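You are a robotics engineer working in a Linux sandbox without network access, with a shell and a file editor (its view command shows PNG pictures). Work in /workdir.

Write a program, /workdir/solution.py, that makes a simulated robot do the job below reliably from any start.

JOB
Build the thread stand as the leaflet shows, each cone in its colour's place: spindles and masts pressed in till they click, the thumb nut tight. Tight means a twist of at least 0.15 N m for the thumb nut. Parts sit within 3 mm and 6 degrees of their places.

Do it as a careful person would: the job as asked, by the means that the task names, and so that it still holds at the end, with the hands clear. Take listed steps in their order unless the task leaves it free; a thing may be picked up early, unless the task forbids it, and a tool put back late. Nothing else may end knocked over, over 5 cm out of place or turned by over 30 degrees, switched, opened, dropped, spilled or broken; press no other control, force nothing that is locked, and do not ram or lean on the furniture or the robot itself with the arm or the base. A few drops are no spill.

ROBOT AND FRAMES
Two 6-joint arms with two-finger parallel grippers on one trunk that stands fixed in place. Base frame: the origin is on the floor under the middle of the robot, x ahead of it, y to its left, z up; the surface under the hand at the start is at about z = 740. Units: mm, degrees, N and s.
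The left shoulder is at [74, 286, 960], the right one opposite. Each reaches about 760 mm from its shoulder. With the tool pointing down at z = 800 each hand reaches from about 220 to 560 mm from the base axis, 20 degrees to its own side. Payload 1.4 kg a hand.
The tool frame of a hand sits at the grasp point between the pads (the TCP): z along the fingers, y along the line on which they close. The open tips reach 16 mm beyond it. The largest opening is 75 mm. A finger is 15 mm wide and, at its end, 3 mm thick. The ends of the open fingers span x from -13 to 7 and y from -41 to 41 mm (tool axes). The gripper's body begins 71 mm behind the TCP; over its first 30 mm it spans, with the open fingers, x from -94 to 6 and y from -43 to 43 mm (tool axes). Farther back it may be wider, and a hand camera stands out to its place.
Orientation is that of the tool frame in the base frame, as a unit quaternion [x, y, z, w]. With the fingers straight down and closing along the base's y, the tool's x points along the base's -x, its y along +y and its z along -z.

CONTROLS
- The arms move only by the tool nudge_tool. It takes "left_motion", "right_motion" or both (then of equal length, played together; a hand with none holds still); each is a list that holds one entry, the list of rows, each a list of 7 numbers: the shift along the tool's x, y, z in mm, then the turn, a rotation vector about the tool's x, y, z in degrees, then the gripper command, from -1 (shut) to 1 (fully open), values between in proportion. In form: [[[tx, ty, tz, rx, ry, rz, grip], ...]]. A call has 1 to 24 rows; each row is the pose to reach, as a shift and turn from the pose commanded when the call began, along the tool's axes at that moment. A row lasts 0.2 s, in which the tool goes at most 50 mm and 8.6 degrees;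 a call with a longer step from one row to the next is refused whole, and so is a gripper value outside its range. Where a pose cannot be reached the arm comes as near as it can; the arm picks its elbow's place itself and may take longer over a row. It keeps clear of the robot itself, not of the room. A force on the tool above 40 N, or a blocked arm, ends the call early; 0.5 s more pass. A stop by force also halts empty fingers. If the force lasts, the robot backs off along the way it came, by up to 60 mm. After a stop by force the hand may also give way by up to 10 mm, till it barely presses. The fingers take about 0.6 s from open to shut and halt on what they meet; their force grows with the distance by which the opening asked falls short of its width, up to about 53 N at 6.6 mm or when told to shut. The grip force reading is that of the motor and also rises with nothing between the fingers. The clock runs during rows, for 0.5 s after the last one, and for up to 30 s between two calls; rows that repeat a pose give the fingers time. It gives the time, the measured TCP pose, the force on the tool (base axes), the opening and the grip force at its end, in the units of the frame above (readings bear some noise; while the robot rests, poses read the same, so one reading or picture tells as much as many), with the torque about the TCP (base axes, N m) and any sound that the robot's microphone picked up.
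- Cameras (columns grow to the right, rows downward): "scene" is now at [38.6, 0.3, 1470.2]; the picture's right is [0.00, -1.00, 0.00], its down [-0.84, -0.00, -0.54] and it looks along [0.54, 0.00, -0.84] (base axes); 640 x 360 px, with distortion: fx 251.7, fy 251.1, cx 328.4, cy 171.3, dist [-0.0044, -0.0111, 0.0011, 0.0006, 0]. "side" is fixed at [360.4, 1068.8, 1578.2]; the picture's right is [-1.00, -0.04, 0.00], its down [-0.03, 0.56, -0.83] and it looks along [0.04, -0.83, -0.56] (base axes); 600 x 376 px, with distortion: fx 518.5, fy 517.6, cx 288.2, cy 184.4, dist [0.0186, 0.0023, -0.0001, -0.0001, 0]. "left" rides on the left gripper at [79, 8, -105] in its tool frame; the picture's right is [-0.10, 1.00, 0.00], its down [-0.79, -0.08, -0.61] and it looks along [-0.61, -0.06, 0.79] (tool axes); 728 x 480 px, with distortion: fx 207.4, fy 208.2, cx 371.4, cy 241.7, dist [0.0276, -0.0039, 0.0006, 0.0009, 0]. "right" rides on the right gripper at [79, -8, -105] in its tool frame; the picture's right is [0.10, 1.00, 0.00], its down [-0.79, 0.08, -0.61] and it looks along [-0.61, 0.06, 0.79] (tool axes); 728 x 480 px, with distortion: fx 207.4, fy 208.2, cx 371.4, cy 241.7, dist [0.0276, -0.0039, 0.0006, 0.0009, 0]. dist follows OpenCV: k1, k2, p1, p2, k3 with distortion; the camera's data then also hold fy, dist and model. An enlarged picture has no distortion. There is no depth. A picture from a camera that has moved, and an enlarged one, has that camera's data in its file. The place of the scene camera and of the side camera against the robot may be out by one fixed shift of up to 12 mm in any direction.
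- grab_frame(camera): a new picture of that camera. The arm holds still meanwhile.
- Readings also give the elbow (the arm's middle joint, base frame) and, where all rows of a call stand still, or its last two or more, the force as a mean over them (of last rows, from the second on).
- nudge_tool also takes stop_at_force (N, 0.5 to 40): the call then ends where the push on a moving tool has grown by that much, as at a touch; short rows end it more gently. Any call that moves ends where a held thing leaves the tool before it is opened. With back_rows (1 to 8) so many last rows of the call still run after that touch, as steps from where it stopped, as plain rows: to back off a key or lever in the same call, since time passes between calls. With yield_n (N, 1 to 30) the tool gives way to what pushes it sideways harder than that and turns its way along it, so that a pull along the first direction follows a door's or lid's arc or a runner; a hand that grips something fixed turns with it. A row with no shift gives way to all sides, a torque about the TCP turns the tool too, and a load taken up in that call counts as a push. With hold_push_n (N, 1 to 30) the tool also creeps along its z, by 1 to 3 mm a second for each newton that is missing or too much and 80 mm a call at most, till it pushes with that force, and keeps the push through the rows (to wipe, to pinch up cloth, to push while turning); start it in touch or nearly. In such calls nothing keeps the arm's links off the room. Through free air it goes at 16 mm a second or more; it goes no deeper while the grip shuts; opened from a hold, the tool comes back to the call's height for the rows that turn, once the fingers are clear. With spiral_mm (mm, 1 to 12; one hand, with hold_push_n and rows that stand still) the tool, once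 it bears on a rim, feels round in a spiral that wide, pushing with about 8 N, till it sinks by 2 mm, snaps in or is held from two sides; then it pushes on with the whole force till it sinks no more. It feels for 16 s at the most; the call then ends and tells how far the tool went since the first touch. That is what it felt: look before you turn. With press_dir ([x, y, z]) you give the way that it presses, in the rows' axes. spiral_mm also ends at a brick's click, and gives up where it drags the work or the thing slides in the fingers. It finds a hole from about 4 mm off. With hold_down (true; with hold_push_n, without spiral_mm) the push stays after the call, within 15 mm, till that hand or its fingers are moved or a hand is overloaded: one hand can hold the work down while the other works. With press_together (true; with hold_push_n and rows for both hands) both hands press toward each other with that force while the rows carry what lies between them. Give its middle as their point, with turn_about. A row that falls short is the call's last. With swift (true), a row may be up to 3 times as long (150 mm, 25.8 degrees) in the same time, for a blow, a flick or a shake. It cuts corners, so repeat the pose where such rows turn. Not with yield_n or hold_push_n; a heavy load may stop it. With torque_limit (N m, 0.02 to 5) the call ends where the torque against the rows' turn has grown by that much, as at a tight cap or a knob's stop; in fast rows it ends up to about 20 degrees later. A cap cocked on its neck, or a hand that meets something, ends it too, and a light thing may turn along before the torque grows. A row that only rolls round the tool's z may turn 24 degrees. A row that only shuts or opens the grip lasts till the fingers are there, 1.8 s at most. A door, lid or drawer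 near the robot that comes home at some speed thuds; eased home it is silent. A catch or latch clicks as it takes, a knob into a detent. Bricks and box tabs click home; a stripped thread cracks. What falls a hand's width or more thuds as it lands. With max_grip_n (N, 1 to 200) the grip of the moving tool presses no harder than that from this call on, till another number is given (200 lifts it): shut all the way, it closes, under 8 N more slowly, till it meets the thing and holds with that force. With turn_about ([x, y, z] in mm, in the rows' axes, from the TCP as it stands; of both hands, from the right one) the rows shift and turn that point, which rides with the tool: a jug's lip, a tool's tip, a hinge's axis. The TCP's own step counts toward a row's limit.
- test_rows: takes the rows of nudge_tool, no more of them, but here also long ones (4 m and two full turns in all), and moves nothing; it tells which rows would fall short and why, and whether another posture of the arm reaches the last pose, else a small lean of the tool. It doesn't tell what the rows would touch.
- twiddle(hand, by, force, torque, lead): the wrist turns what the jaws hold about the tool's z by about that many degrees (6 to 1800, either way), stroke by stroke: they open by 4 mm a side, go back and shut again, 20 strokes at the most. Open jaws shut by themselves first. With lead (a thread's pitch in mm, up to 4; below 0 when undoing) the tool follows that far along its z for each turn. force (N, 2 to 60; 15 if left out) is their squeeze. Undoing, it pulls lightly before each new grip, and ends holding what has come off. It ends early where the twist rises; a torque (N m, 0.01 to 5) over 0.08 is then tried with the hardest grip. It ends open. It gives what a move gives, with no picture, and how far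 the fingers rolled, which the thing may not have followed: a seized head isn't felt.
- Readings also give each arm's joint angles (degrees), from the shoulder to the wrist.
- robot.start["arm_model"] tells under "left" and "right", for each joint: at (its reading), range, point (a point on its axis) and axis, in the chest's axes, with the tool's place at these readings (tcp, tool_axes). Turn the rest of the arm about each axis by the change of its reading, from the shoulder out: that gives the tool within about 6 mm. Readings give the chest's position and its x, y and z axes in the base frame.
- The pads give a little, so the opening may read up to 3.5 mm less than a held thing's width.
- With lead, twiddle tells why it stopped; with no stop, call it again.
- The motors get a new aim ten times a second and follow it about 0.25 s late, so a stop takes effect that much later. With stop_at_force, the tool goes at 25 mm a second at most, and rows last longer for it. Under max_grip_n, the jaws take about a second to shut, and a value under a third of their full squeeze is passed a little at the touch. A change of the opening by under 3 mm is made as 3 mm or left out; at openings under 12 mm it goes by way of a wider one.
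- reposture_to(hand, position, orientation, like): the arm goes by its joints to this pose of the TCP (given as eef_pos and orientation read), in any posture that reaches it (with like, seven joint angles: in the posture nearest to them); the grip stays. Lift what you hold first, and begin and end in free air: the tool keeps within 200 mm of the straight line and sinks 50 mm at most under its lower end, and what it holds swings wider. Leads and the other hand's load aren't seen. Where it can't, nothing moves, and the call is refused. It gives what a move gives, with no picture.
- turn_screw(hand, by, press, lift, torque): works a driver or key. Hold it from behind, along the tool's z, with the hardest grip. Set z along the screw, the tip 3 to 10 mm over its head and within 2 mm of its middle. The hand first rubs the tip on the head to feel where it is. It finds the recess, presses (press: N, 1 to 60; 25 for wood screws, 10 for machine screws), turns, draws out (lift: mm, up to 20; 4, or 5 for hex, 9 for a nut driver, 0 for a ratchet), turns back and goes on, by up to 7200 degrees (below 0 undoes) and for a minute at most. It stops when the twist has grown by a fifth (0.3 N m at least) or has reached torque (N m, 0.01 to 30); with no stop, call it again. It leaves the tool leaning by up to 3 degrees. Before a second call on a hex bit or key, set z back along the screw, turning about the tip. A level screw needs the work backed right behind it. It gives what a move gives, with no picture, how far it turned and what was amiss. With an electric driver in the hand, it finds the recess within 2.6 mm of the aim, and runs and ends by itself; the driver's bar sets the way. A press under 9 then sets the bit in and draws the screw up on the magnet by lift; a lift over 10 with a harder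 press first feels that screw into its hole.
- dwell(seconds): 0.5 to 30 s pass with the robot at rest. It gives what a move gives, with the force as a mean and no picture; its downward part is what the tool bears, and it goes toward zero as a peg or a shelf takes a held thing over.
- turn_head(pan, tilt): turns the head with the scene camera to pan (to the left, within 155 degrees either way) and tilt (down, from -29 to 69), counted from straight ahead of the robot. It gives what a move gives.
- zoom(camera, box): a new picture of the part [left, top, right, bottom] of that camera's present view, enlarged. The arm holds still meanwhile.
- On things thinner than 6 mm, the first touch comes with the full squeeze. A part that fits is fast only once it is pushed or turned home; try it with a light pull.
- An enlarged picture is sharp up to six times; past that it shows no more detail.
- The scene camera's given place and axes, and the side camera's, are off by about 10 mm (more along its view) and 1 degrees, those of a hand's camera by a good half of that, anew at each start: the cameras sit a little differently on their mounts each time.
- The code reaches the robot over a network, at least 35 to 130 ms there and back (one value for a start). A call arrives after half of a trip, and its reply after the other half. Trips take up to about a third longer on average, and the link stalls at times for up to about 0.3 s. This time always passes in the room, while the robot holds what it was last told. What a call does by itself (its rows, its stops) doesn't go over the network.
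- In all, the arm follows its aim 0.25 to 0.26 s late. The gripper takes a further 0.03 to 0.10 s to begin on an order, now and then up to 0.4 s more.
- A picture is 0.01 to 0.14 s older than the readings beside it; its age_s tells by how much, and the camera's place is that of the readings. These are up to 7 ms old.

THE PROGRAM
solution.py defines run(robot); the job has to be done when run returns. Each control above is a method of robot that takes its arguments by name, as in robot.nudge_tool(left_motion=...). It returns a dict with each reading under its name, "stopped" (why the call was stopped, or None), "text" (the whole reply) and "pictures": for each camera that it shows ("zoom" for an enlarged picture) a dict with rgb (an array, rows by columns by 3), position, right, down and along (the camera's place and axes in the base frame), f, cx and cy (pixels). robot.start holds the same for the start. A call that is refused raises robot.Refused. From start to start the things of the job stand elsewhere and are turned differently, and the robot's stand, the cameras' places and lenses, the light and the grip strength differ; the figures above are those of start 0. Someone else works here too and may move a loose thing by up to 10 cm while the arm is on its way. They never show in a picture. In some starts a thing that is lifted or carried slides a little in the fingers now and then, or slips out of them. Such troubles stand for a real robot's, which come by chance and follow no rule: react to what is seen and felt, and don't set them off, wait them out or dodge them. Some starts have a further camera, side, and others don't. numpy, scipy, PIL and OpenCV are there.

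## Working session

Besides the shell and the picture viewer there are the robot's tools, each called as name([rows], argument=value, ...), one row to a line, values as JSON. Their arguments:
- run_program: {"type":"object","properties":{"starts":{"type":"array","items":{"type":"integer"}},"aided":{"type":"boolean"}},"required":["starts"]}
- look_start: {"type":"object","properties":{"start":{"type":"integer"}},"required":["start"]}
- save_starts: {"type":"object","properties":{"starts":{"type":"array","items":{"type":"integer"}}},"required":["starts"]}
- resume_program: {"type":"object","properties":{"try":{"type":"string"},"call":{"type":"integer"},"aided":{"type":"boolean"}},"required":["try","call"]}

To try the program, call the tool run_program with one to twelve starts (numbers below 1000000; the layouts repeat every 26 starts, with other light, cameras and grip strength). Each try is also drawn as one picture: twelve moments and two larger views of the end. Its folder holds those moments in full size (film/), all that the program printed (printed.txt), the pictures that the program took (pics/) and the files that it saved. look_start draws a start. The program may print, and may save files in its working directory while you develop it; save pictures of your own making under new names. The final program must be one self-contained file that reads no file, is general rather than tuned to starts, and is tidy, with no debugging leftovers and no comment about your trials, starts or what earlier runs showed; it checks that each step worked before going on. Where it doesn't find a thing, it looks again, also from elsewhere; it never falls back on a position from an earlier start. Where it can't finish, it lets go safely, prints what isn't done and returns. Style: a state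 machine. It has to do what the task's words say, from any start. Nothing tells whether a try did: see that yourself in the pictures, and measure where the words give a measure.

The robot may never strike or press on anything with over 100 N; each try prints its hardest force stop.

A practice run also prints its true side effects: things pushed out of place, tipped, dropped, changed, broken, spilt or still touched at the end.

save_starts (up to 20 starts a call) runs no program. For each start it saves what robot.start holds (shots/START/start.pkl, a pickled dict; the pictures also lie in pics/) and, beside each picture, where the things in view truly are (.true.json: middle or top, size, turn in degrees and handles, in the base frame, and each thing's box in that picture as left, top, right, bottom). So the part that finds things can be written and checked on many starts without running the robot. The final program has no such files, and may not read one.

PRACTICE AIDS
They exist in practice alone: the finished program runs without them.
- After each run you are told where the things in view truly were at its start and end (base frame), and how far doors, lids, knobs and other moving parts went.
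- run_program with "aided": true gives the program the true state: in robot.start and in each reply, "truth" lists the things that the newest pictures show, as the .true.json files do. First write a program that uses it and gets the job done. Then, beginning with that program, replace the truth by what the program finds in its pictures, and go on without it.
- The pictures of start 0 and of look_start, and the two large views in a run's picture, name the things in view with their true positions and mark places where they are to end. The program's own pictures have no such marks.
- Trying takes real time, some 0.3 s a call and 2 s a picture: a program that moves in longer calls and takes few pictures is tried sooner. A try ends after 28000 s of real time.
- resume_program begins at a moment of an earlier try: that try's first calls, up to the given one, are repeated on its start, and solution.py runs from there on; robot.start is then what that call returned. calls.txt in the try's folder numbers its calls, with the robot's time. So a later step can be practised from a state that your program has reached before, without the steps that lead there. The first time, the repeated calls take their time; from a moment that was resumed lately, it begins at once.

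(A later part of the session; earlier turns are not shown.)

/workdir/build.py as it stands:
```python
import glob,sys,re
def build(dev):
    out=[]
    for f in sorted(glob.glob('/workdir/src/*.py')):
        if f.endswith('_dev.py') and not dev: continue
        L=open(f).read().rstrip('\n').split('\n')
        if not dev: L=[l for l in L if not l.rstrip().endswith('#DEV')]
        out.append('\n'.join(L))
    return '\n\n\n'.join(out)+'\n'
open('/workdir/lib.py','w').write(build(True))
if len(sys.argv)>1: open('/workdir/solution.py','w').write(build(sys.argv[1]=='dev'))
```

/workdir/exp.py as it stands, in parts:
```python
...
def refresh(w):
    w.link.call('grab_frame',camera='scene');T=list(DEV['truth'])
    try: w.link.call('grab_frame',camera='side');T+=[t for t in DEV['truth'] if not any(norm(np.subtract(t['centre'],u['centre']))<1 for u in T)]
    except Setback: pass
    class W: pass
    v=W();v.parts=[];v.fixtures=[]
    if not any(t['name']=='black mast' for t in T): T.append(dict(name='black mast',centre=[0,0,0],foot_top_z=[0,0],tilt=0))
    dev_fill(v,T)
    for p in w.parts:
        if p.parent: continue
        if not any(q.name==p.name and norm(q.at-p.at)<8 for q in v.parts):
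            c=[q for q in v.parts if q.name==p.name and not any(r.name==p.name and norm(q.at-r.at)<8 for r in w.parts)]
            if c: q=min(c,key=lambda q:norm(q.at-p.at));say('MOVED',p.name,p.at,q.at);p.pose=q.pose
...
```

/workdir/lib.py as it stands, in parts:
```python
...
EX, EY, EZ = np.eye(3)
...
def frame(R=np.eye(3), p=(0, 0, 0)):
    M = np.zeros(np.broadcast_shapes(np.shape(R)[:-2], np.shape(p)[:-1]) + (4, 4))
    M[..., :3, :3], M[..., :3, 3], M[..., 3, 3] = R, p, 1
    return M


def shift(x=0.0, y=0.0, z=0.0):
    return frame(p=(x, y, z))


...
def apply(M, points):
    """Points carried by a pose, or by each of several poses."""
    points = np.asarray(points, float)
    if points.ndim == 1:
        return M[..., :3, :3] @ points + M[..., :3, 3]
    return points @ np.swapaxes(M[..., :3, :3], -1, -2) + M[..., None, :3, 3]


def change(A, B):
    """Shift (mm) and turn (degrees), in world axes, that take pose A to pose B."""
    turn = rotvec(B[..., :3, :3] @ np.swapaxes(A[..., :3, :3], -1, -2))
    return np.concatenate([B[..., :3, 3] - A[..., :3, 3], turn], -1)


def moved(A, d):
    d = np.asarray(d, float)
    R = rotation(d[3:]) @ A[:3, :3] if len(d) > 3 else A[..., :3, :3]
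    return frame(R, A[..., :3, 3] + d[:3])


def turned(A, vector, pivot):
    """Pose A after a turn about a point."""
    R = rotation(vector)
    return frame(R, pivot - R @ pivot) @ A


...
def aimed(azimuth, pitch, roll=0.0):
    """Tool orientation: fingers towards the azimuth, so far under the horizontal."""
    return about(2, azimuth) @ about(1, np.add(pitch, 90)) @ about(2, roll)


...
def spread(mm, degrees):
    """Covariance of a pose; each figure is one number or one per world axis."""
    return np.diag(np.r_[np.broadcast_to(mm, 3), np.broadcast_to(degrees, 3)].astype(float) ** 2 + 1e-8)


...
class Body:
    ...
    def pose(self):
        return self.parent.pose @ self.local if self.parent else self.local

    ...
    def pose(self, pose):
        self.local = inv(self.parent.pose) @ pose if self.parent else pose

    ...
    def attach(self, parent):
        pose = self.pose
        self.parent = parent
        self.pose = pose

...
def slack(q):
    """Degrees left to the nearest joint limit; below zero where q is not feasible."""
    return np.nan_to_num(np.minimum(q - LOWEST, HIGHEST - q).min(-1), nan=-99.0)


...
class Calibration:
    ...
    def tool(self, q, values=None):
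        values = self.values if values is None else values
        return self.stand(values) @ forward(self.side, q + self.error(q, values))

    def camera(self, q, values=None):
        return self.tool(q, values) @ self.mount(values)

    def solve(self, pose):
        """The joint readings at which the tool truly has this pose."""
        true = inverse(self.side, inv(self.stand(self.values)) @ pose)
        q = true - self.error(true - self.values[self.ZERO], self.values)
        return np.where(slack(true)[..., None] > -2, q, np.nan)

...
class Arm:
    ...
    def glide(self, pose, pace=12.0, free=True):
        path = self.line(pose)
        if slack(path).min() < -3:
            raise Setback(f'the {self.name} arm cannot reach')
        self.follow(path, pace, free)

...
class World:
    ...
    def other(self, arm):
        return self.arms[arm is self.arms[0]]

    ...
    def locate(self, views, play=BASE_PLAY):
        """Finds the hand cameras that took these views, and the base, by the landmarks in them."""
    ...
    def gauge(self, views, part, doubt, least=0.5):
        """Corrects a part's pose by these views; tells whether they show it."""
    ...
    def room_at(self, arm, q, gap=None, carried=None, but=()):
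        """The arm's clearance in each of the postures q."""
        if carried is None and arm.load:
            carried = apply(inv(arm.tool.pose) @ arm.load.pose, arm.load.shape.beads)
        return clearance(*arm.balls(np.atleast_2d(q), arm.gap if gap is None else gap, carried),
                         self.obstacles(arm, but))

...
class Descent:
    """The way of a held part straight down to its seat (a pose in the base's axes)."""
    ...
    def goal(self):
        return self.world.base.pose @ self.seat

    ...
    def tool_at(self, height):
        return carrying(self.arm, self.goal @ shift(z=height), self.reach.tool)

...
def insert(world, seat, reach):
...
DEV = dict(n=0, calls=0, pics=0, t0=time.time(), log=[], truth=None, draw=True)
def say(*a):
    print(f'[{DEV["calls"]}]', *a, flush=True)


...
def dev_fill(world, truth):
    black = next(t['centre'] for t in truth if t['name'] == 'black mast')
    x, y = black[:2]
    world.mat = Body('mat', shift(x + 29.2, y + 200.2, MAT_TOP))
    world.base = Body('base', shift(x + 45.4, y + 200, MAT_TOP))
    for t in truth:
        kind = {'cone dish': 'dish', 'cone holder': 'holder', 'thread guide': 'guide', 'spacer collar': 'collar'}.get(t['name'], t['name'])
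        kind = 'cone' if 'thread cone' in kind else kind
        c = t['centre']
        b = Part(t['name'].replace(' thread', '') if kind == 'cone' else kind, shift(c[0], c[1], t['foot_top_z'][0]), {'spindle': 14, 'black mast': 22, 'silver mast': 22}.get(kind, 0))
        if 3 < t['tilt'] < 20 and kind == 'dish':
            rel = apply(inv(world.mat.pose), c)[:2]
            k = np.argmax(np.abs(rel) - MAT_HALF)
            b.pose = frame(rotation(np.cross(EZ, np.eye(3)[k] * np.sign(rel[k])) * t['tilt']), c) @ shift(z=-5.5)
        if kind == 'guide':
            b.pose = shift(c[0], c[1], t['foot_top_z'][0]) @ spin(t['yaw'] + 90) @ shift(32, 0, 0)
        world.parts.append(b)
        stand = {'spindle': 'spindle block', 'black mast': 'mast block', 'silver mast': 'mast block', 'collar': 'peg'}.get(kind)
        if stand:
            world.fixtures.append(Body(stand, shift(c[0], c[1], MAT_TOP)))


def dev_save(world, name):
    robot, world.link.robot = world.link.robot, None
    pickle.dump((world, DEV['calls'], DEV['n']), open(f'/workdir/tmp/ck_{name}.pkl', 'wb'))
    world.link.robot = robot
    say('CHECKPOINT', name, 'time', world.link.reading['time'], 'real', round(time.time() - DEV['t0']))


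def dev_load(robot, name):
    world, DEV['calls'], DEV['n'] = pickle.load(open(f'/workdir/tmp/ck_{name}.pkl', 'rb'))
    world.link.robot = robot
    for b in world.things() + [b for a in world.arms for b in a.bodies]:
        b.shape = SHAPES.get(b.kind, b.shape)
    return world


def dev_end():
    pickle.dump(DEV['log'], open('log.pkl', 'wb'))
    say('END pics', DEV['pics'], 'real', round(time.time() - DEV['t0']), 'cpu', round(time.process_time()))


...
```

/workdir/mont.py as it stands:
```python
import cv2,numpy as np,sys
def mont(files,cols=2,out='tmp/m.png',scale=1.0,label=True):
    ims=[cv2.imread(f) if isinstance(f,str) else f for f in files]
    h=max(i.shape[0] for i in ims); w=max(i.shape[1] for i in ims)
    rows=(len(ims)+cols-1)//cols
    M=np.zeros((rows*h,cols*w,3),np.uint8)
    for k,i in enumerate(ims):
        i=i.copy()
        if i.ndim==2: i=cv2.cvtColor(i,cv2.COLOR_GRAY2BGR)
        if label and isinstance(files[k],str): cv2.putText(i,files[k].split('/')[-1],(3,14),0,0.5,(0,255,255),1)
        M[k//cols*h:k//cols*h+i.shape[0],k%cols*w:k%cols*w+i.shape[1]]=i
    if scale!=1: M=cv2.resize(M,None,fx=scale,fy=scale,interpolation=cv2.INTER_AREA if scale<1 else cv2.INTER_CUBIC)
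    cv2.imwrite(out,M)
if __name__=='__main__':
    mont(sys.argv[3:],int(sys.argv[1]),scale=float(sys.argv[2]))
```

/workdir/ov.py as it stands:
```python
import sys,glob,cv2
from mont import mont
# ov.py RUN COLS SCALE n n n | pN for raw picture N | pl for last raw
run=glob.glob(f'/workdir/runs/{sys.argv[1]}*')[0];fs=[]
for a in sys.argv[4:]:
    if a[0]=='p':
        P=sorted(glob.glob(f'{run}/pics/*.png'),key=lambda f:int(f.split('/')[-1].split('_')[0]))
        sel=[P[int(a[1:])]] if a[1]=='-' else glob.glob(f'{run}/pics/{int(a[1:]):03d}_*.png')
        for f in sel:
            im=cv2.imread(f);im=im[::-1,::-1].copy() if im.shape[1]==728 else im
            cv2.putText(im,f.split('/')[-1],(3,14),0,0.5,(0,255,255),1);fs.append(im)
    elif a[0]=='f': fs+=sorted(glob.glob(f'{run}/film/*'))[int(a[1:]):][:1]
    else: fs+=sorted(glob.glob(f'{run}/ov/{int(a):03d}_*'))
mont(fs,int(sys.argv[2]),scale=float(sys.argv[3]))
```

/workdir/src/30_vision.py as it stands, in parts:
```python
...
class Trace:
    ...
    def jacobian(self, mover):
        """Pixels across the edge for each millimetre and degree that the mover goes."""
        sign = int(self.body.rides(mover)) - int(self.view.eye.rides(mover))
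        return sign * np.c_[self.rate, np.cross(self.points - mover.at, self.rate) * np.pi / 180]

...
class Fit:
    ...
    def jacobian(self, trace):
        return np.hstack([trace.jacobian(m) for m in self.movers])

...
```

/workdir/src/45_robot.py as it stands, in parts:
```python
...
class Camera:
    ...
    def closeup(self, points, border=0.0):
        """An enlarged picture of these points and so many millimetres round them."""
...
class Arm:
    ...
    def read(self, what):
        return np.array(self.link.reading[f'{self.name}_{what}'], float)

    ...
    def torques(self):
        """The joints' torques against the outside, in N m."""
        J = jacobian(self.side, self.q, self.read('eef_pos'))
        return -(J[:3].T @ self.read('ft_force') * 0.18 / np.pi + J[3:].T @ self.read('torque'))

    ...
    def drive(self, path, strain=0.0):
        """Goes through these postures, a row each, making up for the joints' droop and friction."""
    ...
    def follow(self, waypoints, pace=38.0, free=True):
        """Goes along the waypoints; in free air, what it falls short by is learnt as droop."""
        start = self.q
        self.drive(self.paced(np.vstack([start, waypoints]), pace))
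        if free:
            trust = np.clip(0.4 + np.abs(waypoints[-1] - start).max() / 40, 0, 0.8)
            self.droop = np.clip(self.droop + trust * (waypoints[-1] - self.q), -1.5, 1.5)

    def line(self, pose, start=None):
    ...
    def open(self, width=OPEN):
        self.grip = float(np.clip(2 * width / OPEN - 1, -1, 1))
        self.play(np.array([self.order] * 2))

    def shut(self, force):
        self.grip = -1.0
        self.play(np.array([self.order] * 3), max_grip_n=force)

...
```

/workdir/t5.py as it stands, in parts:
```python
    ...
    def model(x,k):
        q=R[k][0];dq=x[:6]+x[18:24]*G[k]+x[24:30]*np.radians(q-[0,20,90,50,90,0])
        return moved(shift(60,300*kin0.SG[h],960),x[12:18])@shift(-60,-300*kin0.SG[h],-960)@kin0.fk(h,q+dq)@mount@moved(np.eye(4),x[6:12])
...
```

View /workdir/tmp/m.png

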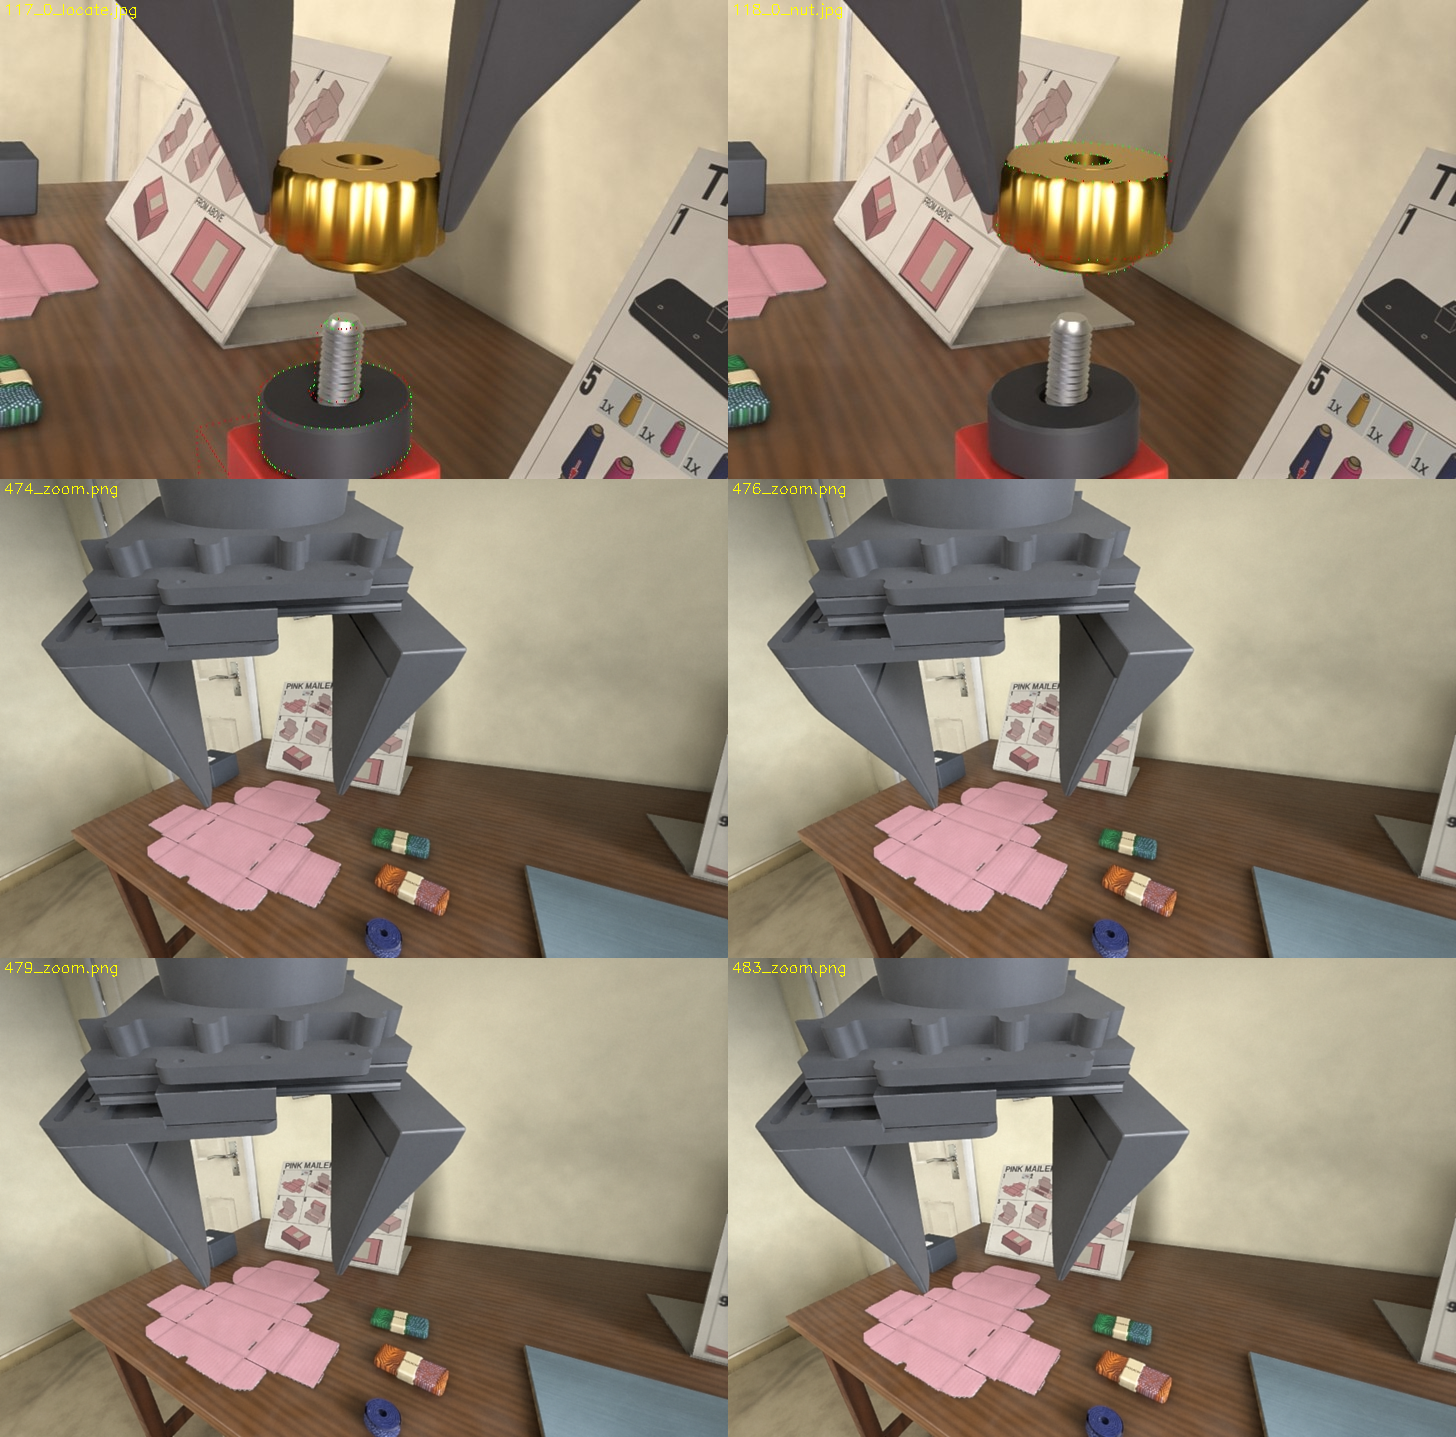

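```bash
cd /workdir && python3 - <<'EOF'
s=open('src/45_robot.py').read()
s=s.replace('''            self.droop = np.clip(self.droop + trust * (waypoints[-1] - self.q), -1.5, 1.5)
''','''            J = jacobian(self.side, self.q, self.tool.at) * np.repeat([1, 3], 3)[:, None]
            short = np.linalg.solve(J.T @ J + 0.4 * np.eye(6), J.T @ J @ (waypoints[-1] - self.q))
            self.droop = self.droop + trust * short
            self.droop /= max(1.0, np.abs(self.droop).max() / 1.5)
''')
open('src/45_robot.py','w').write(s)
EOF
python3 build.py; cat > solution.py <<'EOF'
import sys
sys.path.insert(0,'/workdir')
from exp import *
def run(robot):
  try:
    w=dev_load(robot,'a19');r=w.r;arm=r.arm;other=w.other(arm);nut=arm.load
    arm.droop=np.array([0,-.3,-.3,0,0,0.])
    way=Descent(w,shift(67,0,269),r);pivot=way.goal[:3,3]
    T0=way.tool_at(4.5);T0=turned(T0,EZ*(w.lo-w.hi),pivot)
    def arc(a,b,dz=0): return arm.model.solve(np.array([moved(turned(T0,EZ*t,pivot),EZ*dz) for t in np.linspace(a,b,int(abs(b-a)/7.5)+2)[1:]]))
    def tr():
        arm.camera.closeup(apply(way.goal,[(0,0,-8),(0,0,30)]),15)
        say('TRUTH',[(t['name'],t['centre'],t['yaw'],t['tilt'],t['foot_top_z']) for t in DEV['truth'] if t['name'] in('thumb nut','cone stand base','thread guide')])
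    tr()
    for k in range(30):
        arm.drive(arc(0,60,-k*0.1));a=change(way.goal,nut.pose)
        arm.shut(10);g=arm.gap;t0=arm.read('torque')
        arm.drive(arc(60,0,-k*0.1));b=change(way.goal,nut.pose)
        say(k,a[:3],b[:3],round(a[5]-b[5],1),g,arm.gap,t0,arm.read('torque'),arm.read('ft_force'),w.link.reading['time'])
        arm.open(33)
        if k%3==0: tr()
        if k%5==4: dev_save(w,f'n{k}')
  finally: dev_end()
EOF
```

```text
(no output)
```

resume_program(try="019_start0", call=426, aided=true)

```text
start 0: the program ran to its end; ended at 1095 s after 131 calls; force stops 0; side effects: none; picture: runs/020_start0/film.png
truly, at the start (base frame, mm): cone dish middle [357.0, 343.0, 750.0], turned -169.0 degrees; cone holder middle [326.0, 29.0, 771.0], turned 15.0 degrees; navy thread cone middle [702.0, 185.0, 792.0], turned 54.0 degrees; cone dish middle [568.0, 101.0, 754.0], turned -35.0 degrees; cone holder middle [720.0, 309.0, 762.0], turned 75.0 degrees; pink thread cone middle [473.0, 371.0, 792.0], turned 176.0 degrees; cone dish middle [356.0, 257.0, 754.0], turned 5.0 degrees; cone holder middle [523.0, 180.0, 771.0], turned 39.0 degrees; yellow thread cone middle [518.0, 258.0, 801.0], turned -105.0 degrees; thread guide middle [538.0, -512.0, 757.0], turned -72.0 degrees; spacer collar middle [380.0, -465.0, 761.0], turned -90.0 degrees; spindle middle [380.0, -290.0, 802.0], turned -90.0 degrees; spindle middle [380.0, -345.0, 802.0], turned -90.0 degrees; spindle middle [380.0, -400.0, 802.0], turned -90.0 degrees; black mast middle [455.0, -300.0, 818.0], turned -90.0 degrees; silver mast middle [455.0, -375.0, 826.0], turned -90.0 degrees
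truly, at the end (base frame, mm): cone dish middle [501.0, -185.0, 774.0], turned 126.0 degrees; navy thread cone middle [499.0, -16.0, 825.0], turned 34.0 degrees; cone dish middle [501.0, -16.0, 774.0], turned -54.0 degrees; pink thread cone middle [501.0, -103.0, 825.0], turned 153.0 degrees; cone dish middle [501.0, -101.0, 774.0], turned -45.0 degrees; yellow thread cone middle [499.0, -187.0, 825.0], turned -146.0 degrees; thread guide middle [535.0, -100.0, 1000.0], turned -91.0 degrees; spacer collar middle [567.0, -101.0, 1015.0], turned -67.0 degrees; black mast middle [568.0, -100.0, 838.0], turned -90.0 degrees; silver mast middle [567.0, -100.0, 956.0], turned -91.0 degrees; thumb nut middle [567.0, -100.0, 1027.0], turned -33.0 degrees; cone stand base middle [526.0, -100.0, 771.0], turned -90.0 degrees; thread stand work board middle [485.0, -100.0, 757.0], turned -90.0 degrees; coiled strap middle [411.0, 481.0, 749.0], turned 90.0 degrees; thread stand leaflet middle [811.0, -91.0, 873.0], turned -95.0 degrees; pink mailer right front ear middle [374.0, 683.0, 741.0], turned to -0.0 degrees (shut 90.0, open 0.0)
truly, parts that move: pink mailer right front ear turns from 90 (shut) to 0 (open) degrees: -0 at the start, -0 to -0 on the way, -0 at the end
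  2.8 ] 59.5 24.0 22.8 [0.03 0.02 0.01] [-0.03  0.03  0.04] [-2.9 -1.1  0.3] 1004.6
[510] TRUTH [('thread guide', [535.0, -100.0, 1000.0], -91.0, 4, [989.0, 1012.0]), ('thumb nut', [567.0, -100.0, 1029.0], 103.0, 0, [1021.0, 1036.0]), ('cone stand base', [526.0, -100.0, 771.0], -90.0, 0, [749.0, 794.0])]
[513] 19 [0.04 0.3  5.35] [-2.2   1.25  4.41] 59.2 24.0 22.8 [-0.02  0.02 -0.03] [ 0.   -0.01  0.05] [-0.6  0.2 -0.2] 1012.7
[514] CHECKPOINT n19 time 1013.9 real 416
[517] 20 [-0.06  0.03  5.01] [-2.75  0.64  3.87] 59.5 24.3 22.6 [ 0.06 -0.03 -0.07] [-0.08  0.09  0.04] [4.5 2.8 2.5] 1020.8
[521] 21 [ 0.1  -0.3   4.76] [-2.34  1.31  3.81] 59.5 24.0 22.8 [ 0.01 -0.01  0.01] [-0.06  0.02  0.07] [0.4 0.4 0.5] 1028.6
[523] TRUTH [('thread guide', [535.0, -100.0, 1000.0], -91.0, 4, [989.0, 1012.0]), ('thumb nut', [567.0, -100.0, 1028.0], -32.0, 0, [1021.0, 1035.0]), ('cone stand base', [526.0, -100.0, 771.0], -90.0, 0, [749.0, 794.0])]
[526] 22 [0.62 0.72 5.13] [-2.22  1.4   2.07] 59.6 24.0 22.8 [ 0.   -0.05 -0.04] [ 0.04 -0.03  0.03] [-8.  -4.8 -3.3] 1036.7
[530] 23 [0.07 0.07 5.59] [-2.74  2.47  3.05] 59.6 24.3 22.8 [ 0.01 -0.03  0.01] [-0.02  0.17  0.06] [5.6 2.8 3.1] 1045.4
[534] 24 [0.26 0.55 4.71] [-2.33  1.67  4.07] 59.8 24.0 22.8 [-0.01 -0.02 -0.02] [-0.05  0.05  0.07] [-1.7 -1.  -0.5] 1053.4
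[536] TRUTH [('thread guide', [535.0, -100.0, 1000.0], -91.0, 4, [989.0, 1012.0]), ('thumb nut', [567.0, -100.0, 1028.0], -168.0, 0, [1021.0, 1035.0]), ('cone stand base', [526.0, -100.0, 771.0], -90.0, 0, [749.0, 794.0])]
[536] CHECKPOINT n24 time 1054.6 real 502
[539] 25 [0.44 0.42 4.54] [-2.74  1.41  2.52] 59.3 24.3 22.7 [ 0.03  0.   -0.02] [0.01 0.01 0.01] [-1.4 -1.4 -0.3] 1061.5
[543] 26 [-0.43  0.93  4.58] [-1.61  1.61  5.12] 59.4 23.9 22.8 [ 0.   -0.02 -0.06] [-0.02  0.03  0.07] [-1.6 -0.3 -1.4] 1069.3
[547] 27 [0.49 1.06 4.29] [-2.95  1.62  2.12] 59.4 24.0 22.8 [0.03 0.01 0.02] [-0.04  0.07  0.03] [-0.7 -0.2 -0.6] 1077.2
[549] TRUTH [('thread guide', [535.0, -100.0, 1000.0], -91.0, 4, [989.0, 1012.0]), ('thumb nut', [567.0, -100.0, 1027.0], 58.0, 0, [1020.0, 1034.0]), ('cone stand base', [526.0, -100.0, 771.0], -90.0, 0, [749.0, 794.0])]
[552] 28 [0.58 0.76 3.61] [-1.98  1.79  3.92] 59.4 24.3 22.7 [ 0.02  0.   -0.02] [0.01 0.03 0.03] [-0.5  0.1  1.2] 1085.3
[556] 29 [-0.58  1.    5.04] [-1.08  1.45  3.92] 59.7 24.0 22.8 [-0.03 -0.05 -0.01] [-0.03 -0.05  0.08] [-6.3 -4.4 -3.4] 1093.3
[557] CHECKPOINT n29 time 1094.7 real 589
[557] END pics 11 real 589 cpu 1
```

```bash
cd /workdir && cut -c1-230 runs/020_start0/printed.txt | sed "s/('thread guide', \[535.0, -100.0, 1000.0\], -91.0, 4, \[989.0, 1012.0\]),//; s/, ('cone stand base.*//" | head -34; python3 ov.py 020 2 1 p-11 p-1
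```

```text
[427] TRUTH [ ('thumb nut', [567.0, -100.0, 1031.0], -123.0, 0, [1024.0, 1038.0])
[430] 0 [-0.96 -0.27  8.62] [-3.69  1.78  6.18] 59.2 24.1 22.6 [-0.05  0.02 -0.02] [-0.04 -0.03  0.07] [-6.3 -3.7 -4.8] 858.3
[432] TRUTH [ ('thumb nut', [567.0, -100.0, 1031.0], -168.0, 0, [1024.0, 1038.0])
[435] 1 [-0.93 -0.13  7.33] [-4.24  1.64  5.22] 59.5 24.2 22.7 [-0.07 -0.02 -0.06] [-0.07  0.    0.04] [-1.5 -0.6 -1.5] 866.9
[439] 2 [-0.08 -0.67  7.67] [-3.57  1.64  5.51] 59.5 24.0 22.8 [ 0.04 -0.07 -0.07] [-0.04  0.02  0.06] [-1.2 -1.7  0.1] 874.9
[443] 3 [-1.38 -0.29  8.  ] [-3.41  1.23  7.72] 59.5 24.2 22.6 [-0.01 -0.03 -0.07] [-0.03  0.07  0.04] [5.1 2.6 4.1] 882.8
[445] TRUTH [ ('thumb nut', [567.0, -100.0, 1030.0], 57.0, 0, [1023.0, 1037.0])
[448] 4 [-0.83 -0.65  7.97] [-3.25  1.34  5.11] 59.4 24.0 22.8 [ 0.03 -0.05  0.  ] [-0.04 -0.04  0.04] [-1.2 -0.6  0.8] 891.3
[449] CHECKPOINT n4 time 892.4 real 156
[452] 5 [-0.78 -0.44  6.94] [-2.66  0.56  5.67] 59.6 24.0 22.7 [ 0.02  0.04 -0.03] [-0.06  0.05  0.04] [-6.3 -2.6 -2.3] 899.3
[456] 6 [-0.53 -0.01  6.52] [-3.38  1.3   4.92] 59.4 24.0 22.8 [-0.05  0.   -0.03] [0.   0.02 0.05] [-1.6 -1.3 -1.1] 907.6
[458] TRUTH [ ('thumb nut', [567.0, -100.0, 1030.0], -77.0, 0, [1023.0, 1037.0])
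[461] 7 [-0.91 -0.05  7.8 ] [-2.64  1.31  5.96] 59.4 23.9 22.7 [-0.02  0.02 -0.09] [0.   0.05 0.02] [-1.8 -1.6 -2. ] 915.7
[465] 8 [-0.35 -0.05  6.71] [-3.36  1.38  4.96] 59.3 24.1 22.8 [ 0.02 -0.01  0.  ] [-0.03 -0.02  0.07] [-1.7 -0.1 -0.7] 923.7
[469] 9 [-0.07 -0.02  6.53] [-3.11  0.29  5.34] 59.3 24.0 22.8 [-0.05 -0.02 -0.03] [-0.05  0.06  0.  ] [1.9 2.6 1.6] 931.6
[471] TRUTH [ ('thumb nut', [567.0, -100.0, 1030.0], 148.0, 0, [1023.0, 1037.0])
[471] CHECKPOINT n9 time 932.7 real 239
[474] 10 [-0.07 -0.66  6.03] [-3.23  1.08  4.62] 59.2 24.3 22.6 [ 0.02 -0.03 -0.02] [ 0.   -0.07  0.07] [-5.3 -2.1 -2.3] 939.9
[478] 11 [-0.7  -0.17  5.85] [-2.6   0.93  5.97] 59.1 23.9 22.7 [ 0.   -0.01 -0.04] [-0.01 -0.01  0.03] [-2.1 -1.6 -1.2] 947.9
[482] 12 [ 0.05 -0.35  6.16] [-2.9   1.06  5.09] 59.0 24.0 22.7 [ 0.    0.05 -0.04] [-0.05  0.    0.04] [-2.5 -0.5 -0.4] 955.9
[484] TRUTH [ ('thumb nut', [567.0, -100.0, 1029.0], 13.0, 0, [1022.0, 1036.0])
[487] 13 [ 0.19 -0.21  5.41] [-2.94  1.3   3.54] 59.4 24.2 22.7 [-0.02 -0.07 -0.01] [-0.03 -0.05  0.05] [-3.3 -1.8 -1.8] 964.0
[491] 14 [-0.15 -0.86  6.55] [-2.29  0.83  5.43] 59.4 23.9 22.7 [ 0.01  0.02 -0.03] [-0.07  0.03  0.02] [2.3 2.2 1.5] 972.0
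[492] CHECKPOINT n14 time 973.5 real 328
[495] 15 [0.23 0.08 5.59] [-2.87  0.96  3.26] 59.6 24.0 22.8 [-0.02  0.   -0.02] [-0.02  0.06  0.05] [-0.4 -0.4 -0.2] 980.4
[497] TRUTH [ ('thumb nut', [567.0, -100.0, 1029.0], -122.0, 0, [1022.0, 1036.0])
[500] 16 [-0.04 -0.77  5.47] [-2.99  1.17  5.26] 59.4 23.9 22.7 [ 0.   -0.03 -0.03] [-0.06  0.01  0.09] [-2.7 -2.  -1.6] 988.5
[504] 17 [ 0.07 -0.13  5.33] [-3.65  1.4   4.6 ] 59.4 24.3 22.6 [ 0.   -0.02  0.03] [-0.03  0.05  0.02] [-0.5 -0.4 -0.4] 996.6
[508] 18 [ 0.51 -0.33  5.38] [-3.45  1.48  2.8 ] 59.5 24.0 22.8 [0.03 0.02 0.01] [-0.03  0.03  0.04] [-2.9 -1.1  0.3] 1004.6
[510] TRUTH [ ('thumb nut', [567.0, -100.0, 1029.0], 103.0, 0, [1021.0, 1036.0])
[513] 19 [0.04 0.3  5.35] [-2.2   1.25  4.41] 59.2 24.0 22.8 [-0.02  0.02 -0.03] [ 0.   -0.01  0.05] [-0.6  0.2 -0.2] 1012.7
[514] CHECKPOINT n19 time 1013.9 real 416
[517] 20 [-0.06  0.03  5.01] [-2.75  0.64  3.87] 59.5 24.3 22.6 [ 0.06 -0.03 -0.07] [-0.08  0.09  0.04] [4.5 2.8 2.5] 1020.8
[521] 21 [ 0.1  -0.3   4.76] [-2.34  1.31  3.81] 59.5 24.0 22.8 [ 0.01 -0.01  0.01] [-0.06  0.02  0.07] [0.4 0.4 0.5] 1028.6
```

View /workdir/tmp/m.png

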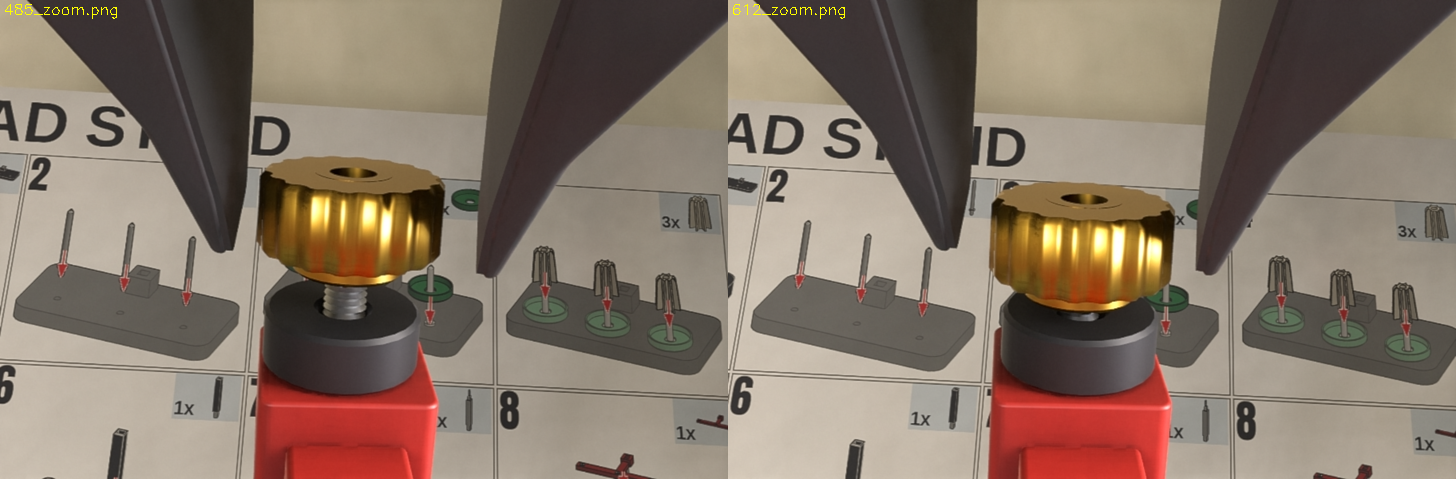

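```bash
cd /workdir && cat > solution.py <<'EOF'
import sys
sys.path.insert(0,'/workdir')
from exp import *
def run(robot):
  try:
    w=dev_load(robot,'n29');r=w.r;arm=r.arm;other=w.other(arm);nut=arm.load;arm.load=None
    seat=w.base.pose@shift(67,0,269);nut.attach(w.base);nut.pose=seat@shift(z=2.3)
    def tools(az,pitch,h):
        R=aimed(az,pitch);return seat@frame(R,np.array([0,0,10.5+h])-R@np.array([1,0,6.]))
    az=np.arange(-90,100,2.5)
    for pitch in (20,25,30,35,40,45):
        ok=np.ones(len(az),bool)
        for h in (0,6):
            q=arm.model.solve(tools(az,pitch,h));ok&=(slack(q)>2)&(np.nan_to_num(q[:,2])>30)
            ok[ok]=w.room_at(arm,q[ok],33,but=[p for p in w.parts if p.kind in('silver mast','collar','nut')])>3
        say(pitch,az[ok])
        if pitch==35: hi,lo=az[ok].max(),az[ok].min()
    lo=max(lo,hi-97);pitch=35
    def arc(a,b,h): return arm.model.solve(tools(np.linspace(a,b,int(abs(b-a)/7.5)+2)[1:],pitch,h))
    def tr():
        v=arm.camera.closeup(apply(seat,[(0,0,-18),(0,0,30)]),15);w.locate([v]);w.gauge([v],nut,spread((.3,.3,2),.3))
        say('TRUTH',change(seat,nut.pose)[:3],[(t['centre'],t['yaw'],t['tilt']) for t in DEV['truth'] if t['name'] in('thumb nut','cone stand base','thread guide')])
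    arm.glide(tools(lo,pitch,2));tr()
    for k in range(15):
        h=max(0,2-k*.25)
        arm.drive(arc(lo,hi,h));a=change(tools(hi,pitch,h),arm.tool.pose)
        arm.shut(10);g=arm.gap;t0=arm.read('torque')
        arm.drive(arc(hi,lo,h));b=change(tools(lo,pitch,h),arm.tool.pose)
        say(k,a,b,g,arm.gap,t0[2],arm.read('torque')[2],arm.read('grip_force'),w.link.reading['time'])
        arm.open(33)
        tr();dev_save(w,f'm{k}')
  finally: dev_end()
EOF
```

```text
(no output)
```

resume_program(try="020_start0", call=557, aided=true)

```text
start 0: the program ran to its end; ended at 1254 s after 77 calls; force stops 0; side effects: none; picture: runs/021_start0/film.png
truly, at the start (base frame, mm): cone dish middle [357.0, 343.0, 750.0], turned -169.0 degrees; cone holder middle [326.0, 29.0, 771.0], turned 15.0 degrees; navy thread cone middle [702.0, 185.0, 792.0], turned 54.0 degrees; cone dish middle [568.0, 101.0, 754.0], turned -35.0 degrees; cone holder middle [720.0, 309.0, 762.0], turned 75.0 degrees; pink thread cone middle [473.0, 371.0, 792.0], turned 176.0 degrees; cone dish middle [356.0, 257.0, 754.0], turned 5.0 degrees; cone holder middle [523.0, 180.0, 771.0], turned 39.0 degrees; yellow thread cone middle [518.0, 258.0, 801.0], turned -105.0 degrees; thread guide middle [538.0, -512.0, 757.0], turned -72.0 degrees; spacer collar middle [380.0, -465.0, 761.0], turned -90.0 degrees; spindle middle [380.0, -290.0, 802.0], turned -90.0 degrees; spindle middle [380.0, -345.0, 802.0], turned -90.0 degrees; spindle middle [380.0, -400.0, 802.0], turned -90.0 degrees; black mast middle [455.0, -300.0, 818.0], turned -90.0 degrees; silver mast middle [455.0, -375.0, 826.0], turned -90.0 degrees
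truly, at the end (base frame, mm): cone dish middle [500.0, -185.0, 774.0], turned 126.0 degrees; navy thread cone middle [499.0, -16.0, 825.0], turned 34.0 degrees; cone dish middle [501.0, -16.0, 774.0], turned -54.0 degrees; pink thread cone middle [501.0, -103.0, 825.0], turned 153.0 degrees; cone dish middle [501.0, -101.0, 774.0], turned -45.0 degrees; yellow thread cone middle [499.0, -187.0, 825.0], turned -146.0 degrees; thread guide middle [536.0, -99.0, 1002.0], turned -92.0 degrees; spacer collar middle [568.0, -101.0, 1014.0], turned -69.0 degrees; black mast middle [567.0, -100.0, 838.0], turned -90.0 degrees; silver mast middle [567.0, -100.0, 956.0], turned -91.0 degrees; thumb nut middle [567.0, -100.0, 1025.0], turned -71.0 degrees; cone stand base middle [525.0, -100.0, 771.0], turned -90.0 degrees; thread stand work board middle [485.0, -100.0, 757.0], turned -90.0 degrees; thread stand leaflet middle [811.0, -91.0, 873.0], turned -95.0 degrees; coiled strap middle [411.0, 481.0, 749.0], turned 90.0 degrees; pink mailer right front ear middle [374.0, 683.0, 741.0], turned to -0.0 degrees (shut 90.0, open 0.0)
truly, parts that move: pink mailer right front ear turns from 90 (shut) to 0 (open) degrees: -0 at the start, -0 to -0 on the way, -0 at the end
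89  0.27] [([536.0, -99.0, 1002.0], -92.0, 0), ([567.0, -100.0, 1025.0], -60.0, 0), ([525.0, -100.0, 771.0], -90.0, 0)]
[609] CHECKPOINT m9 time 1201.3 real 797
[612] 10 [-0.08  0.24 -1.69 -0.35  0.44  0.16] [-0.87  1.43 -2.13 -0.1   0.46  0.64] 24.3 24.3 0.01 0.07 10.6 1210.3
[614] fit141 locate sup 0.55/350 lens[0.1 0.0 -0.0 0.0 -0.0 -0.0] base[-0.1 0.2 0.0 -0.0 0.0 0.3]
[614] fit142 nut sup 0.77/78 nut[-0.3 0.1 -0.2 0.0 -0.0 0.0]
[614] TRUTH [-3.17  2.52  0.1 ] [([536.0, -99.0, 1002.0], -92.0, 0), ([567.0, -100.0, 1025.0], -60.0, 0), ([525.0, -100.0, 771.0], -90.0, 0)]
[614] CHECKPOINT m10 time 1211.4 real 822
[617] 11 [-0.71  0.24 -1.69 -0.29  0.41 -0.19] [-1.06  1.27 -0.27 -0.09  0.26  0.55] 24.3 24.4 -0.05 0.1 9.3 1220.9
[619] fit143 locate sup 0.44/312 lens[0.1 -0.0 -0.1 0.0 0.0 0.0] base[-0.7 0.1 0.0 -0.0 -0.0 -0.1]
[619] fit144 nut sup 0.74/80 nut[-0.3 -0.2 0.0 0.0 -0.0 0.0]
[619] TRUTH [-3.47  2.33  0.13] [([536.0, -99.0, 1002.0], -92.0, 0), ([567.0, -100.0, 1025.0], -66.0, 0), ([525.0, -100.0, 771.0], -90.0, 0)]
[619] CHECKPOINT m11 time 1222.1 real 848
[622] 12 [-0.68 -0.13 -1.29 -0.1   0.25  0.06] [-0.15  1.07 -0.24 -0.2   0.02  0.49] 24.1 24.3 -0.07 0.06 10.4 1231.8
[624] fit145 locate sup 0.47/331 lens[-0.1 0.0 0.0 0.0 0.0 0.0] base[0.3 -0.2 0.0 -0.0 0.0 -0.3]
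[624] fit146 nut sup 0.75/80 nut[-0.2 0.3 0.0 -0.0 -0.0 -0.0]
[624] TRUTH [-3.35  2.1   0.15] [([536.0, -99.0, 1002.0], -92.0, 0), ([567.0, -100.0, 1025.0], -68.0, 0), ([525.0, -100.0, 771.0], -90.0, 0)]
[624] CHECKPOINT m12 time 1232.9 real 873
[627] 13 [ 0.4  -0.   -2.15 -0.1  -0.03 -0.12] [-1.08  1.74 -2.99 -0.1   0.74  0.81] 24.0 24.5 -0.03 0.12 9.5 1241.9
[629] fit147 locate sup 0.48/317 lens[0.1 -0.0 -0.1 -0.0 -0.0 -0.0] base[-0.5 0.4 0.0 -0.0 -0.0 0.1]
[629] fit148 nut sup 0.86/81 nut[-0.1 0.1 -0.1 0.0 -0.0 0.0]
[629] TRUTH [-4.03  2.69  0.08] [([536.0, -99.0, 1002.0], -92.0, 0), ([567.0, -100.0, 1025.0], -70.0, 0), ([525.0, -100.0, 771.0], -90.0, 0)]
[629] CHECKPOINT m13 time 1242.9 real 896
[632] 14 [-0.03 -0.25 -2.94 -0.12  0.14 -0.05] [-1.32  1.43 -2.12 -0.18  0.68  0.84] 23.9 24.4 0.01 0.14 9.2 1252.6
[634] fit149 locate sup 0.47/321 lens[0.1 -0.0 0.0 0.0 -0.0 -0.0] base[-0.3 0.3 -0.0 -0.0 -0.0 0.0]
[634] fit150 nut sup 0.83/73 nut[-0.1 0.1 -0.1 -0.0 -0.0 0.0]
[634] TRUTH [-4.38  3.09 -0.06] [([536.0, -99.0, 1002.0], -92.0, 0), ([567.0, -100.0, 1025.0], -71.0, 0), ([525.0, -100.0, 771.0], -90.0, 0)]
[634] CHECKPOINT m14 time 1253.6 real 918
[634] END pics 16 real 918 cpu 5
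```

```bash
cd /workdir && cut -c1-230 runs/021_start0/printed.txt | grep -v -E "fit1|CHECK" | sed 's/(\[525.0, -100.0, 771.0\], -90.0, 0)//'; python3 ov.py 021 2 1 119 149
```

```text
[557] 20 [-42.5 -40.  -37.5 -35.  -32.5 -30.  -27.5 -25.  -22.5 -20.  -17.5 -15.  -12.5 -10.   -7.5  -5.   -2.5   0.    2.5   5.    7.5  10.   12.5  15.   17.5  20.   22.5  25.   27.5  30.   32.5  35.   57.5
  60.   62.5  65.   67.5  70.   72.5  75.   77.5  80.   82.5  85. ]
[557] 25 [-40.  -37.5 -35.  -32.5 -30.  -27.5 -25.  -22.5 -20.  -17.5 -15.  -12.5 -10.   -7.5  -5.   -2.5   0.    2.5   5.    7.5  10.   12.5  15.   17.5  20.   22.5  25.   27.5  30.   32.5  35.   57.5  60.
  62.5  65.   67.5  70.   72.5  75.   77.5  80.   82.5]
[557] 30 [-35.  -32.5 -30.  -27.5 -25.  -22.5 -20.  -17.5 -15.  -12.5 -10.   -7.5  -5.   -2.5   0.    2.5   5.    7.5  10.   12.5  15.   17.5  20.   22.5  25.   27.5  30.   32.5  35.   37.5  40.   42.5  45.
  55.   57.5  60.   62.5  65.   67.5  70.   72.5  75.   77.5]
[557] 35 [-32.5 -30.  -27.5 -25.  -22.5 -20.  -17.5 -15.  -12.5 -10.   -7.5  -5.   -2.5   0.    2.5   5.    7.5  10.   12.5  15.   17.5  20.   22.5  25.   27.5  30.   32.5  35.   37.5  40.   42.5  45.   47.5
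  50.   52.5  55.   57.5  60.   62.5  65.   67.5  70.   72.5  75. ]
[557] 40 [-25.  -22.5 -20.  -17.5 -15.  -12.5 -10.   -7.5  -5.   -2.5   0.    2.5   5.    7.5  10.   12.5  15.   17.5  20.   22.5  25.   27.5  30.   32.5  35.   37.5  40.   42.5  45.   47.5  50.   52.5  55.
  57.5  60.   62.5  65.   67.5]
[557] 45 [-17.5 -15.  -12.5 -10.   -7.5  -5.   -2.5   0.    2.5   5.    7.5  10.   12.5  15.   17.5  20.   22.5  25.   27.5  30.   32.5  35.   37.5  40.   42.5  45.   47.5  50.   52.5  55.   57.5  60. ]
[559] TRUTH [0.3  1.19 1.84] [([535.0, -100.0, 1000.0], -91.0, 4), ([567.0, -100.0, 1027.0], -33.0, 0), ([526.0, -100.0, 771.0], -90.0, 0)]
[562] 0 [-0.01 -0.02 -0.55 -0.22  0.31  0.01] [-0.49  1.54 -4.33 -0.27  0.62  0.21] 22.9 22.9 -0.02 0.04 10.2 1106.5
[564] TRUTH [0.18 1.32 2.08] [([535.0, -100.0, 1000.0], -91.0, 4), ([567.0, -100.0, 1027.0], -135.0, 0), ([526.0, -100.0, 771.0], -90.0, 0)]
[567] 1 [-0.15  0.21 -0.62 -0.14  0.19  0.03] [ 0.54  1.07 -0.54 -0.3  -0.31  0.04] 23.4 23.0 -0.04 0.05 10.3 1116.4
[569] TRUTH [-1.5  2.1  1.7] [([535.0, -100.0, 1000.0], -91.0, 4), ([567.0, -100.0, 1027.0], 134.0, 0), ([526.0, -100.0, 771.0], -90.0, 0)]
[572] 2 [-1.11  1.07 -1.11 -0.18  0.13  0.26] [-0.9   1.63 -2.02 -0.18  0.37  0.28] 23.6 22.9 -0.07 0.01 8.5 1126.5
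[574] TRUTH [-1.39  1.67  1.67] [([535.0, -100.0, 1000.0], -91.0, 4), ([567.0, -100.0, 1026.0], 45.0, 0), ([526.0, -100.0, 771.0], -90.0, 0)]
[577] 3 [-0.73  0.38 -1.19 -0.3   0.15 -0.08] [ 0.54  0.13 -0.72 -0.2  -0.02  0.22] 23.4 22.9 -0.04 0.09 11.3 1136.6
[579] TRUTH [-2.12  1.57  1.43] [([535.0, -100.0, 1001.0], -91.0, 3), ([567.0, -100.0, 1026.0], -45.0, 0), ([526.0, -100.0, 771.0], -90.0, 0)]
[582] 4 [-0.71  0.03 -1.45 -0.3   0.33 -0.1 ] [ 0.25  1.03 -0.91 -0.12  0.05  0.09] 23.4 22.9 0.0 0.04 11.2 1147.3
[584] TRUTH [-1.13  1.59  1.4 ] [([535.0, -100.0, 1001.0], -92.0, 3), ([567.0, -100.0, 1026.0], -135.0, 0), ([526.0, -100.0, 771.0], -90.0, 0)]
[587] 5 [ 0.07  0.58 -1.72 -0.25 -0.04  0.14] [ 2.04  0.78 -2.52 -0.16 -0.18  0.25] 23.3 22.9 -0.06 0.07 9.0 1157.5
[589] TRUTH [-1.76  2.01  0.79] [([536.0, -100.0, 1001.0], -92.0, 2), ([567.0, -100.0, 1026.0], 136.0, 0), ]
[592] 6 [-1.1   0.5  -1.89 -0.23  0.4  -0.11] [ 2.05  0.64 -1.24 -0.09 -0.4   0.17] 23.3 22.9 -0.02 0.03 10.1 1167.6
[594] TRUTH [-2.04  2.    0.81] [([536.0, -100.0, 1002.0], -92.0, 1), ([567.0, -100.0, 1025.0], 46.0, 0), ]
[597] 7 [-0.9   0.26 -0.88 -0.3   0.26  0.03] [-0.09  1.19 -1.09 -0.22  0.03  0.06] 23.4 22.9 -0.04 0.08 9.8 1178.5
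[599] TRUTH [-2.3   1.87  0.54] [([536.0, -99.0, 1002.0], -92.0, 0), ([567.0, -100.0, 1025.0], -44.0, 0), ]
[602] 8 [-0.38  0.41 -2.   -0.33  0.01  0.1 ] [-1.4   2.57 -2.62 -0.36  0.53  0.76] 23.5 24.4 -0.04 0.09 8.6 1189.1
[604] TRUTH [-2.51  1.95  0.27] [([536.0, -99.0, 1002.0], -92.0, 0), ([567.0, -100.0, 1025.0], -59.0, 0), ]
[607] 9 [ 0.    0.89 -1.45 -0.25  0.22 -0.05] [-1.63  1.48 -2.8  -0.23  0.45  0.68] 24.3 24.4 -0.04 0.08 9.8 1200.2
[609] TRUTH [-2.85  1.89  0.27] [([536.0, -99.0, 1002.0], -92.0, 0), ([567.0, -100.0, 1025.0], -60.0, 0), ]
[612] 10 [-0.08  0.24 -1.69 -0.35  0.44  0.16] [-0.87  1.43 -2.13 -0.1   0.46  0.64] 24.3 24.3 0.01 0.07 10.6 1210.3
[614] TRUTH [-3.17  2.52  0.1 ] [([536.0, -99.0, 1002.0], -92.0, 0), ([567.0, -100.0, 1025.0], -60.0, 0), ]
[617] 11 [-0.71  0.24 -1.69 -0.29  0.41 -0.19] [-1.06  1.27 -0.27 -0.09  0.26  0.55] 24.3 24.4 -0.05 0.1 9.3 1220.9
[619] TRUTH [-3.47  2.33  0.13] [([536.0, -99.0, 1002.0], -92.0, 0), ([567.0, -100.0, 1025.0], -66.0, 0), ]
[622] 12 [-0.68 -0.13 -1.29 -0.1   0.25  0.06] [-0.15  1.07 -0.24 -0.2   0.02  0.49] 24.1 24.3 -0.07 0.06 10.4 1231.8
[624] TRUTH [-3.35  2.1   0.15] [([536.0, -99.0, 1002.0], -92.0, 0), ([567.0, -100.0, 1025.0], -68.0, 0), ]
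[627] 13 [ 0.4  -0.   -2.15 -0.1  -0.03 -0.12] [-1.08  1.74 -2.99 -0.1   0.74  0.81] 24.0 24.5 -0.03 0.12 9.5 1241.9
[629] TRUTH [-4.03  2.69  0.08] [([536.0, -99.0, 1002.0], -92.0, 0), ([567.0, -100.0, 1025.0], -70.0, 0), ]
[632] 14 [-0.03 -0.25 -2.94 -0.12  0.14 -0.05] [-1.32  1.43 -2.12 -0.18  0.68  0.84] 23.9 24.4 0.01 0.14 9.2 1252.6
[634] TRUTH [-4.38  3.09 -0.06] [([536.0, -99.0, 1002.0], -92.0, 0), ([567.0, -100.0, 1025.0], -71.0, 0), ]
[634] END pics 16 real 918 cpu 5
```

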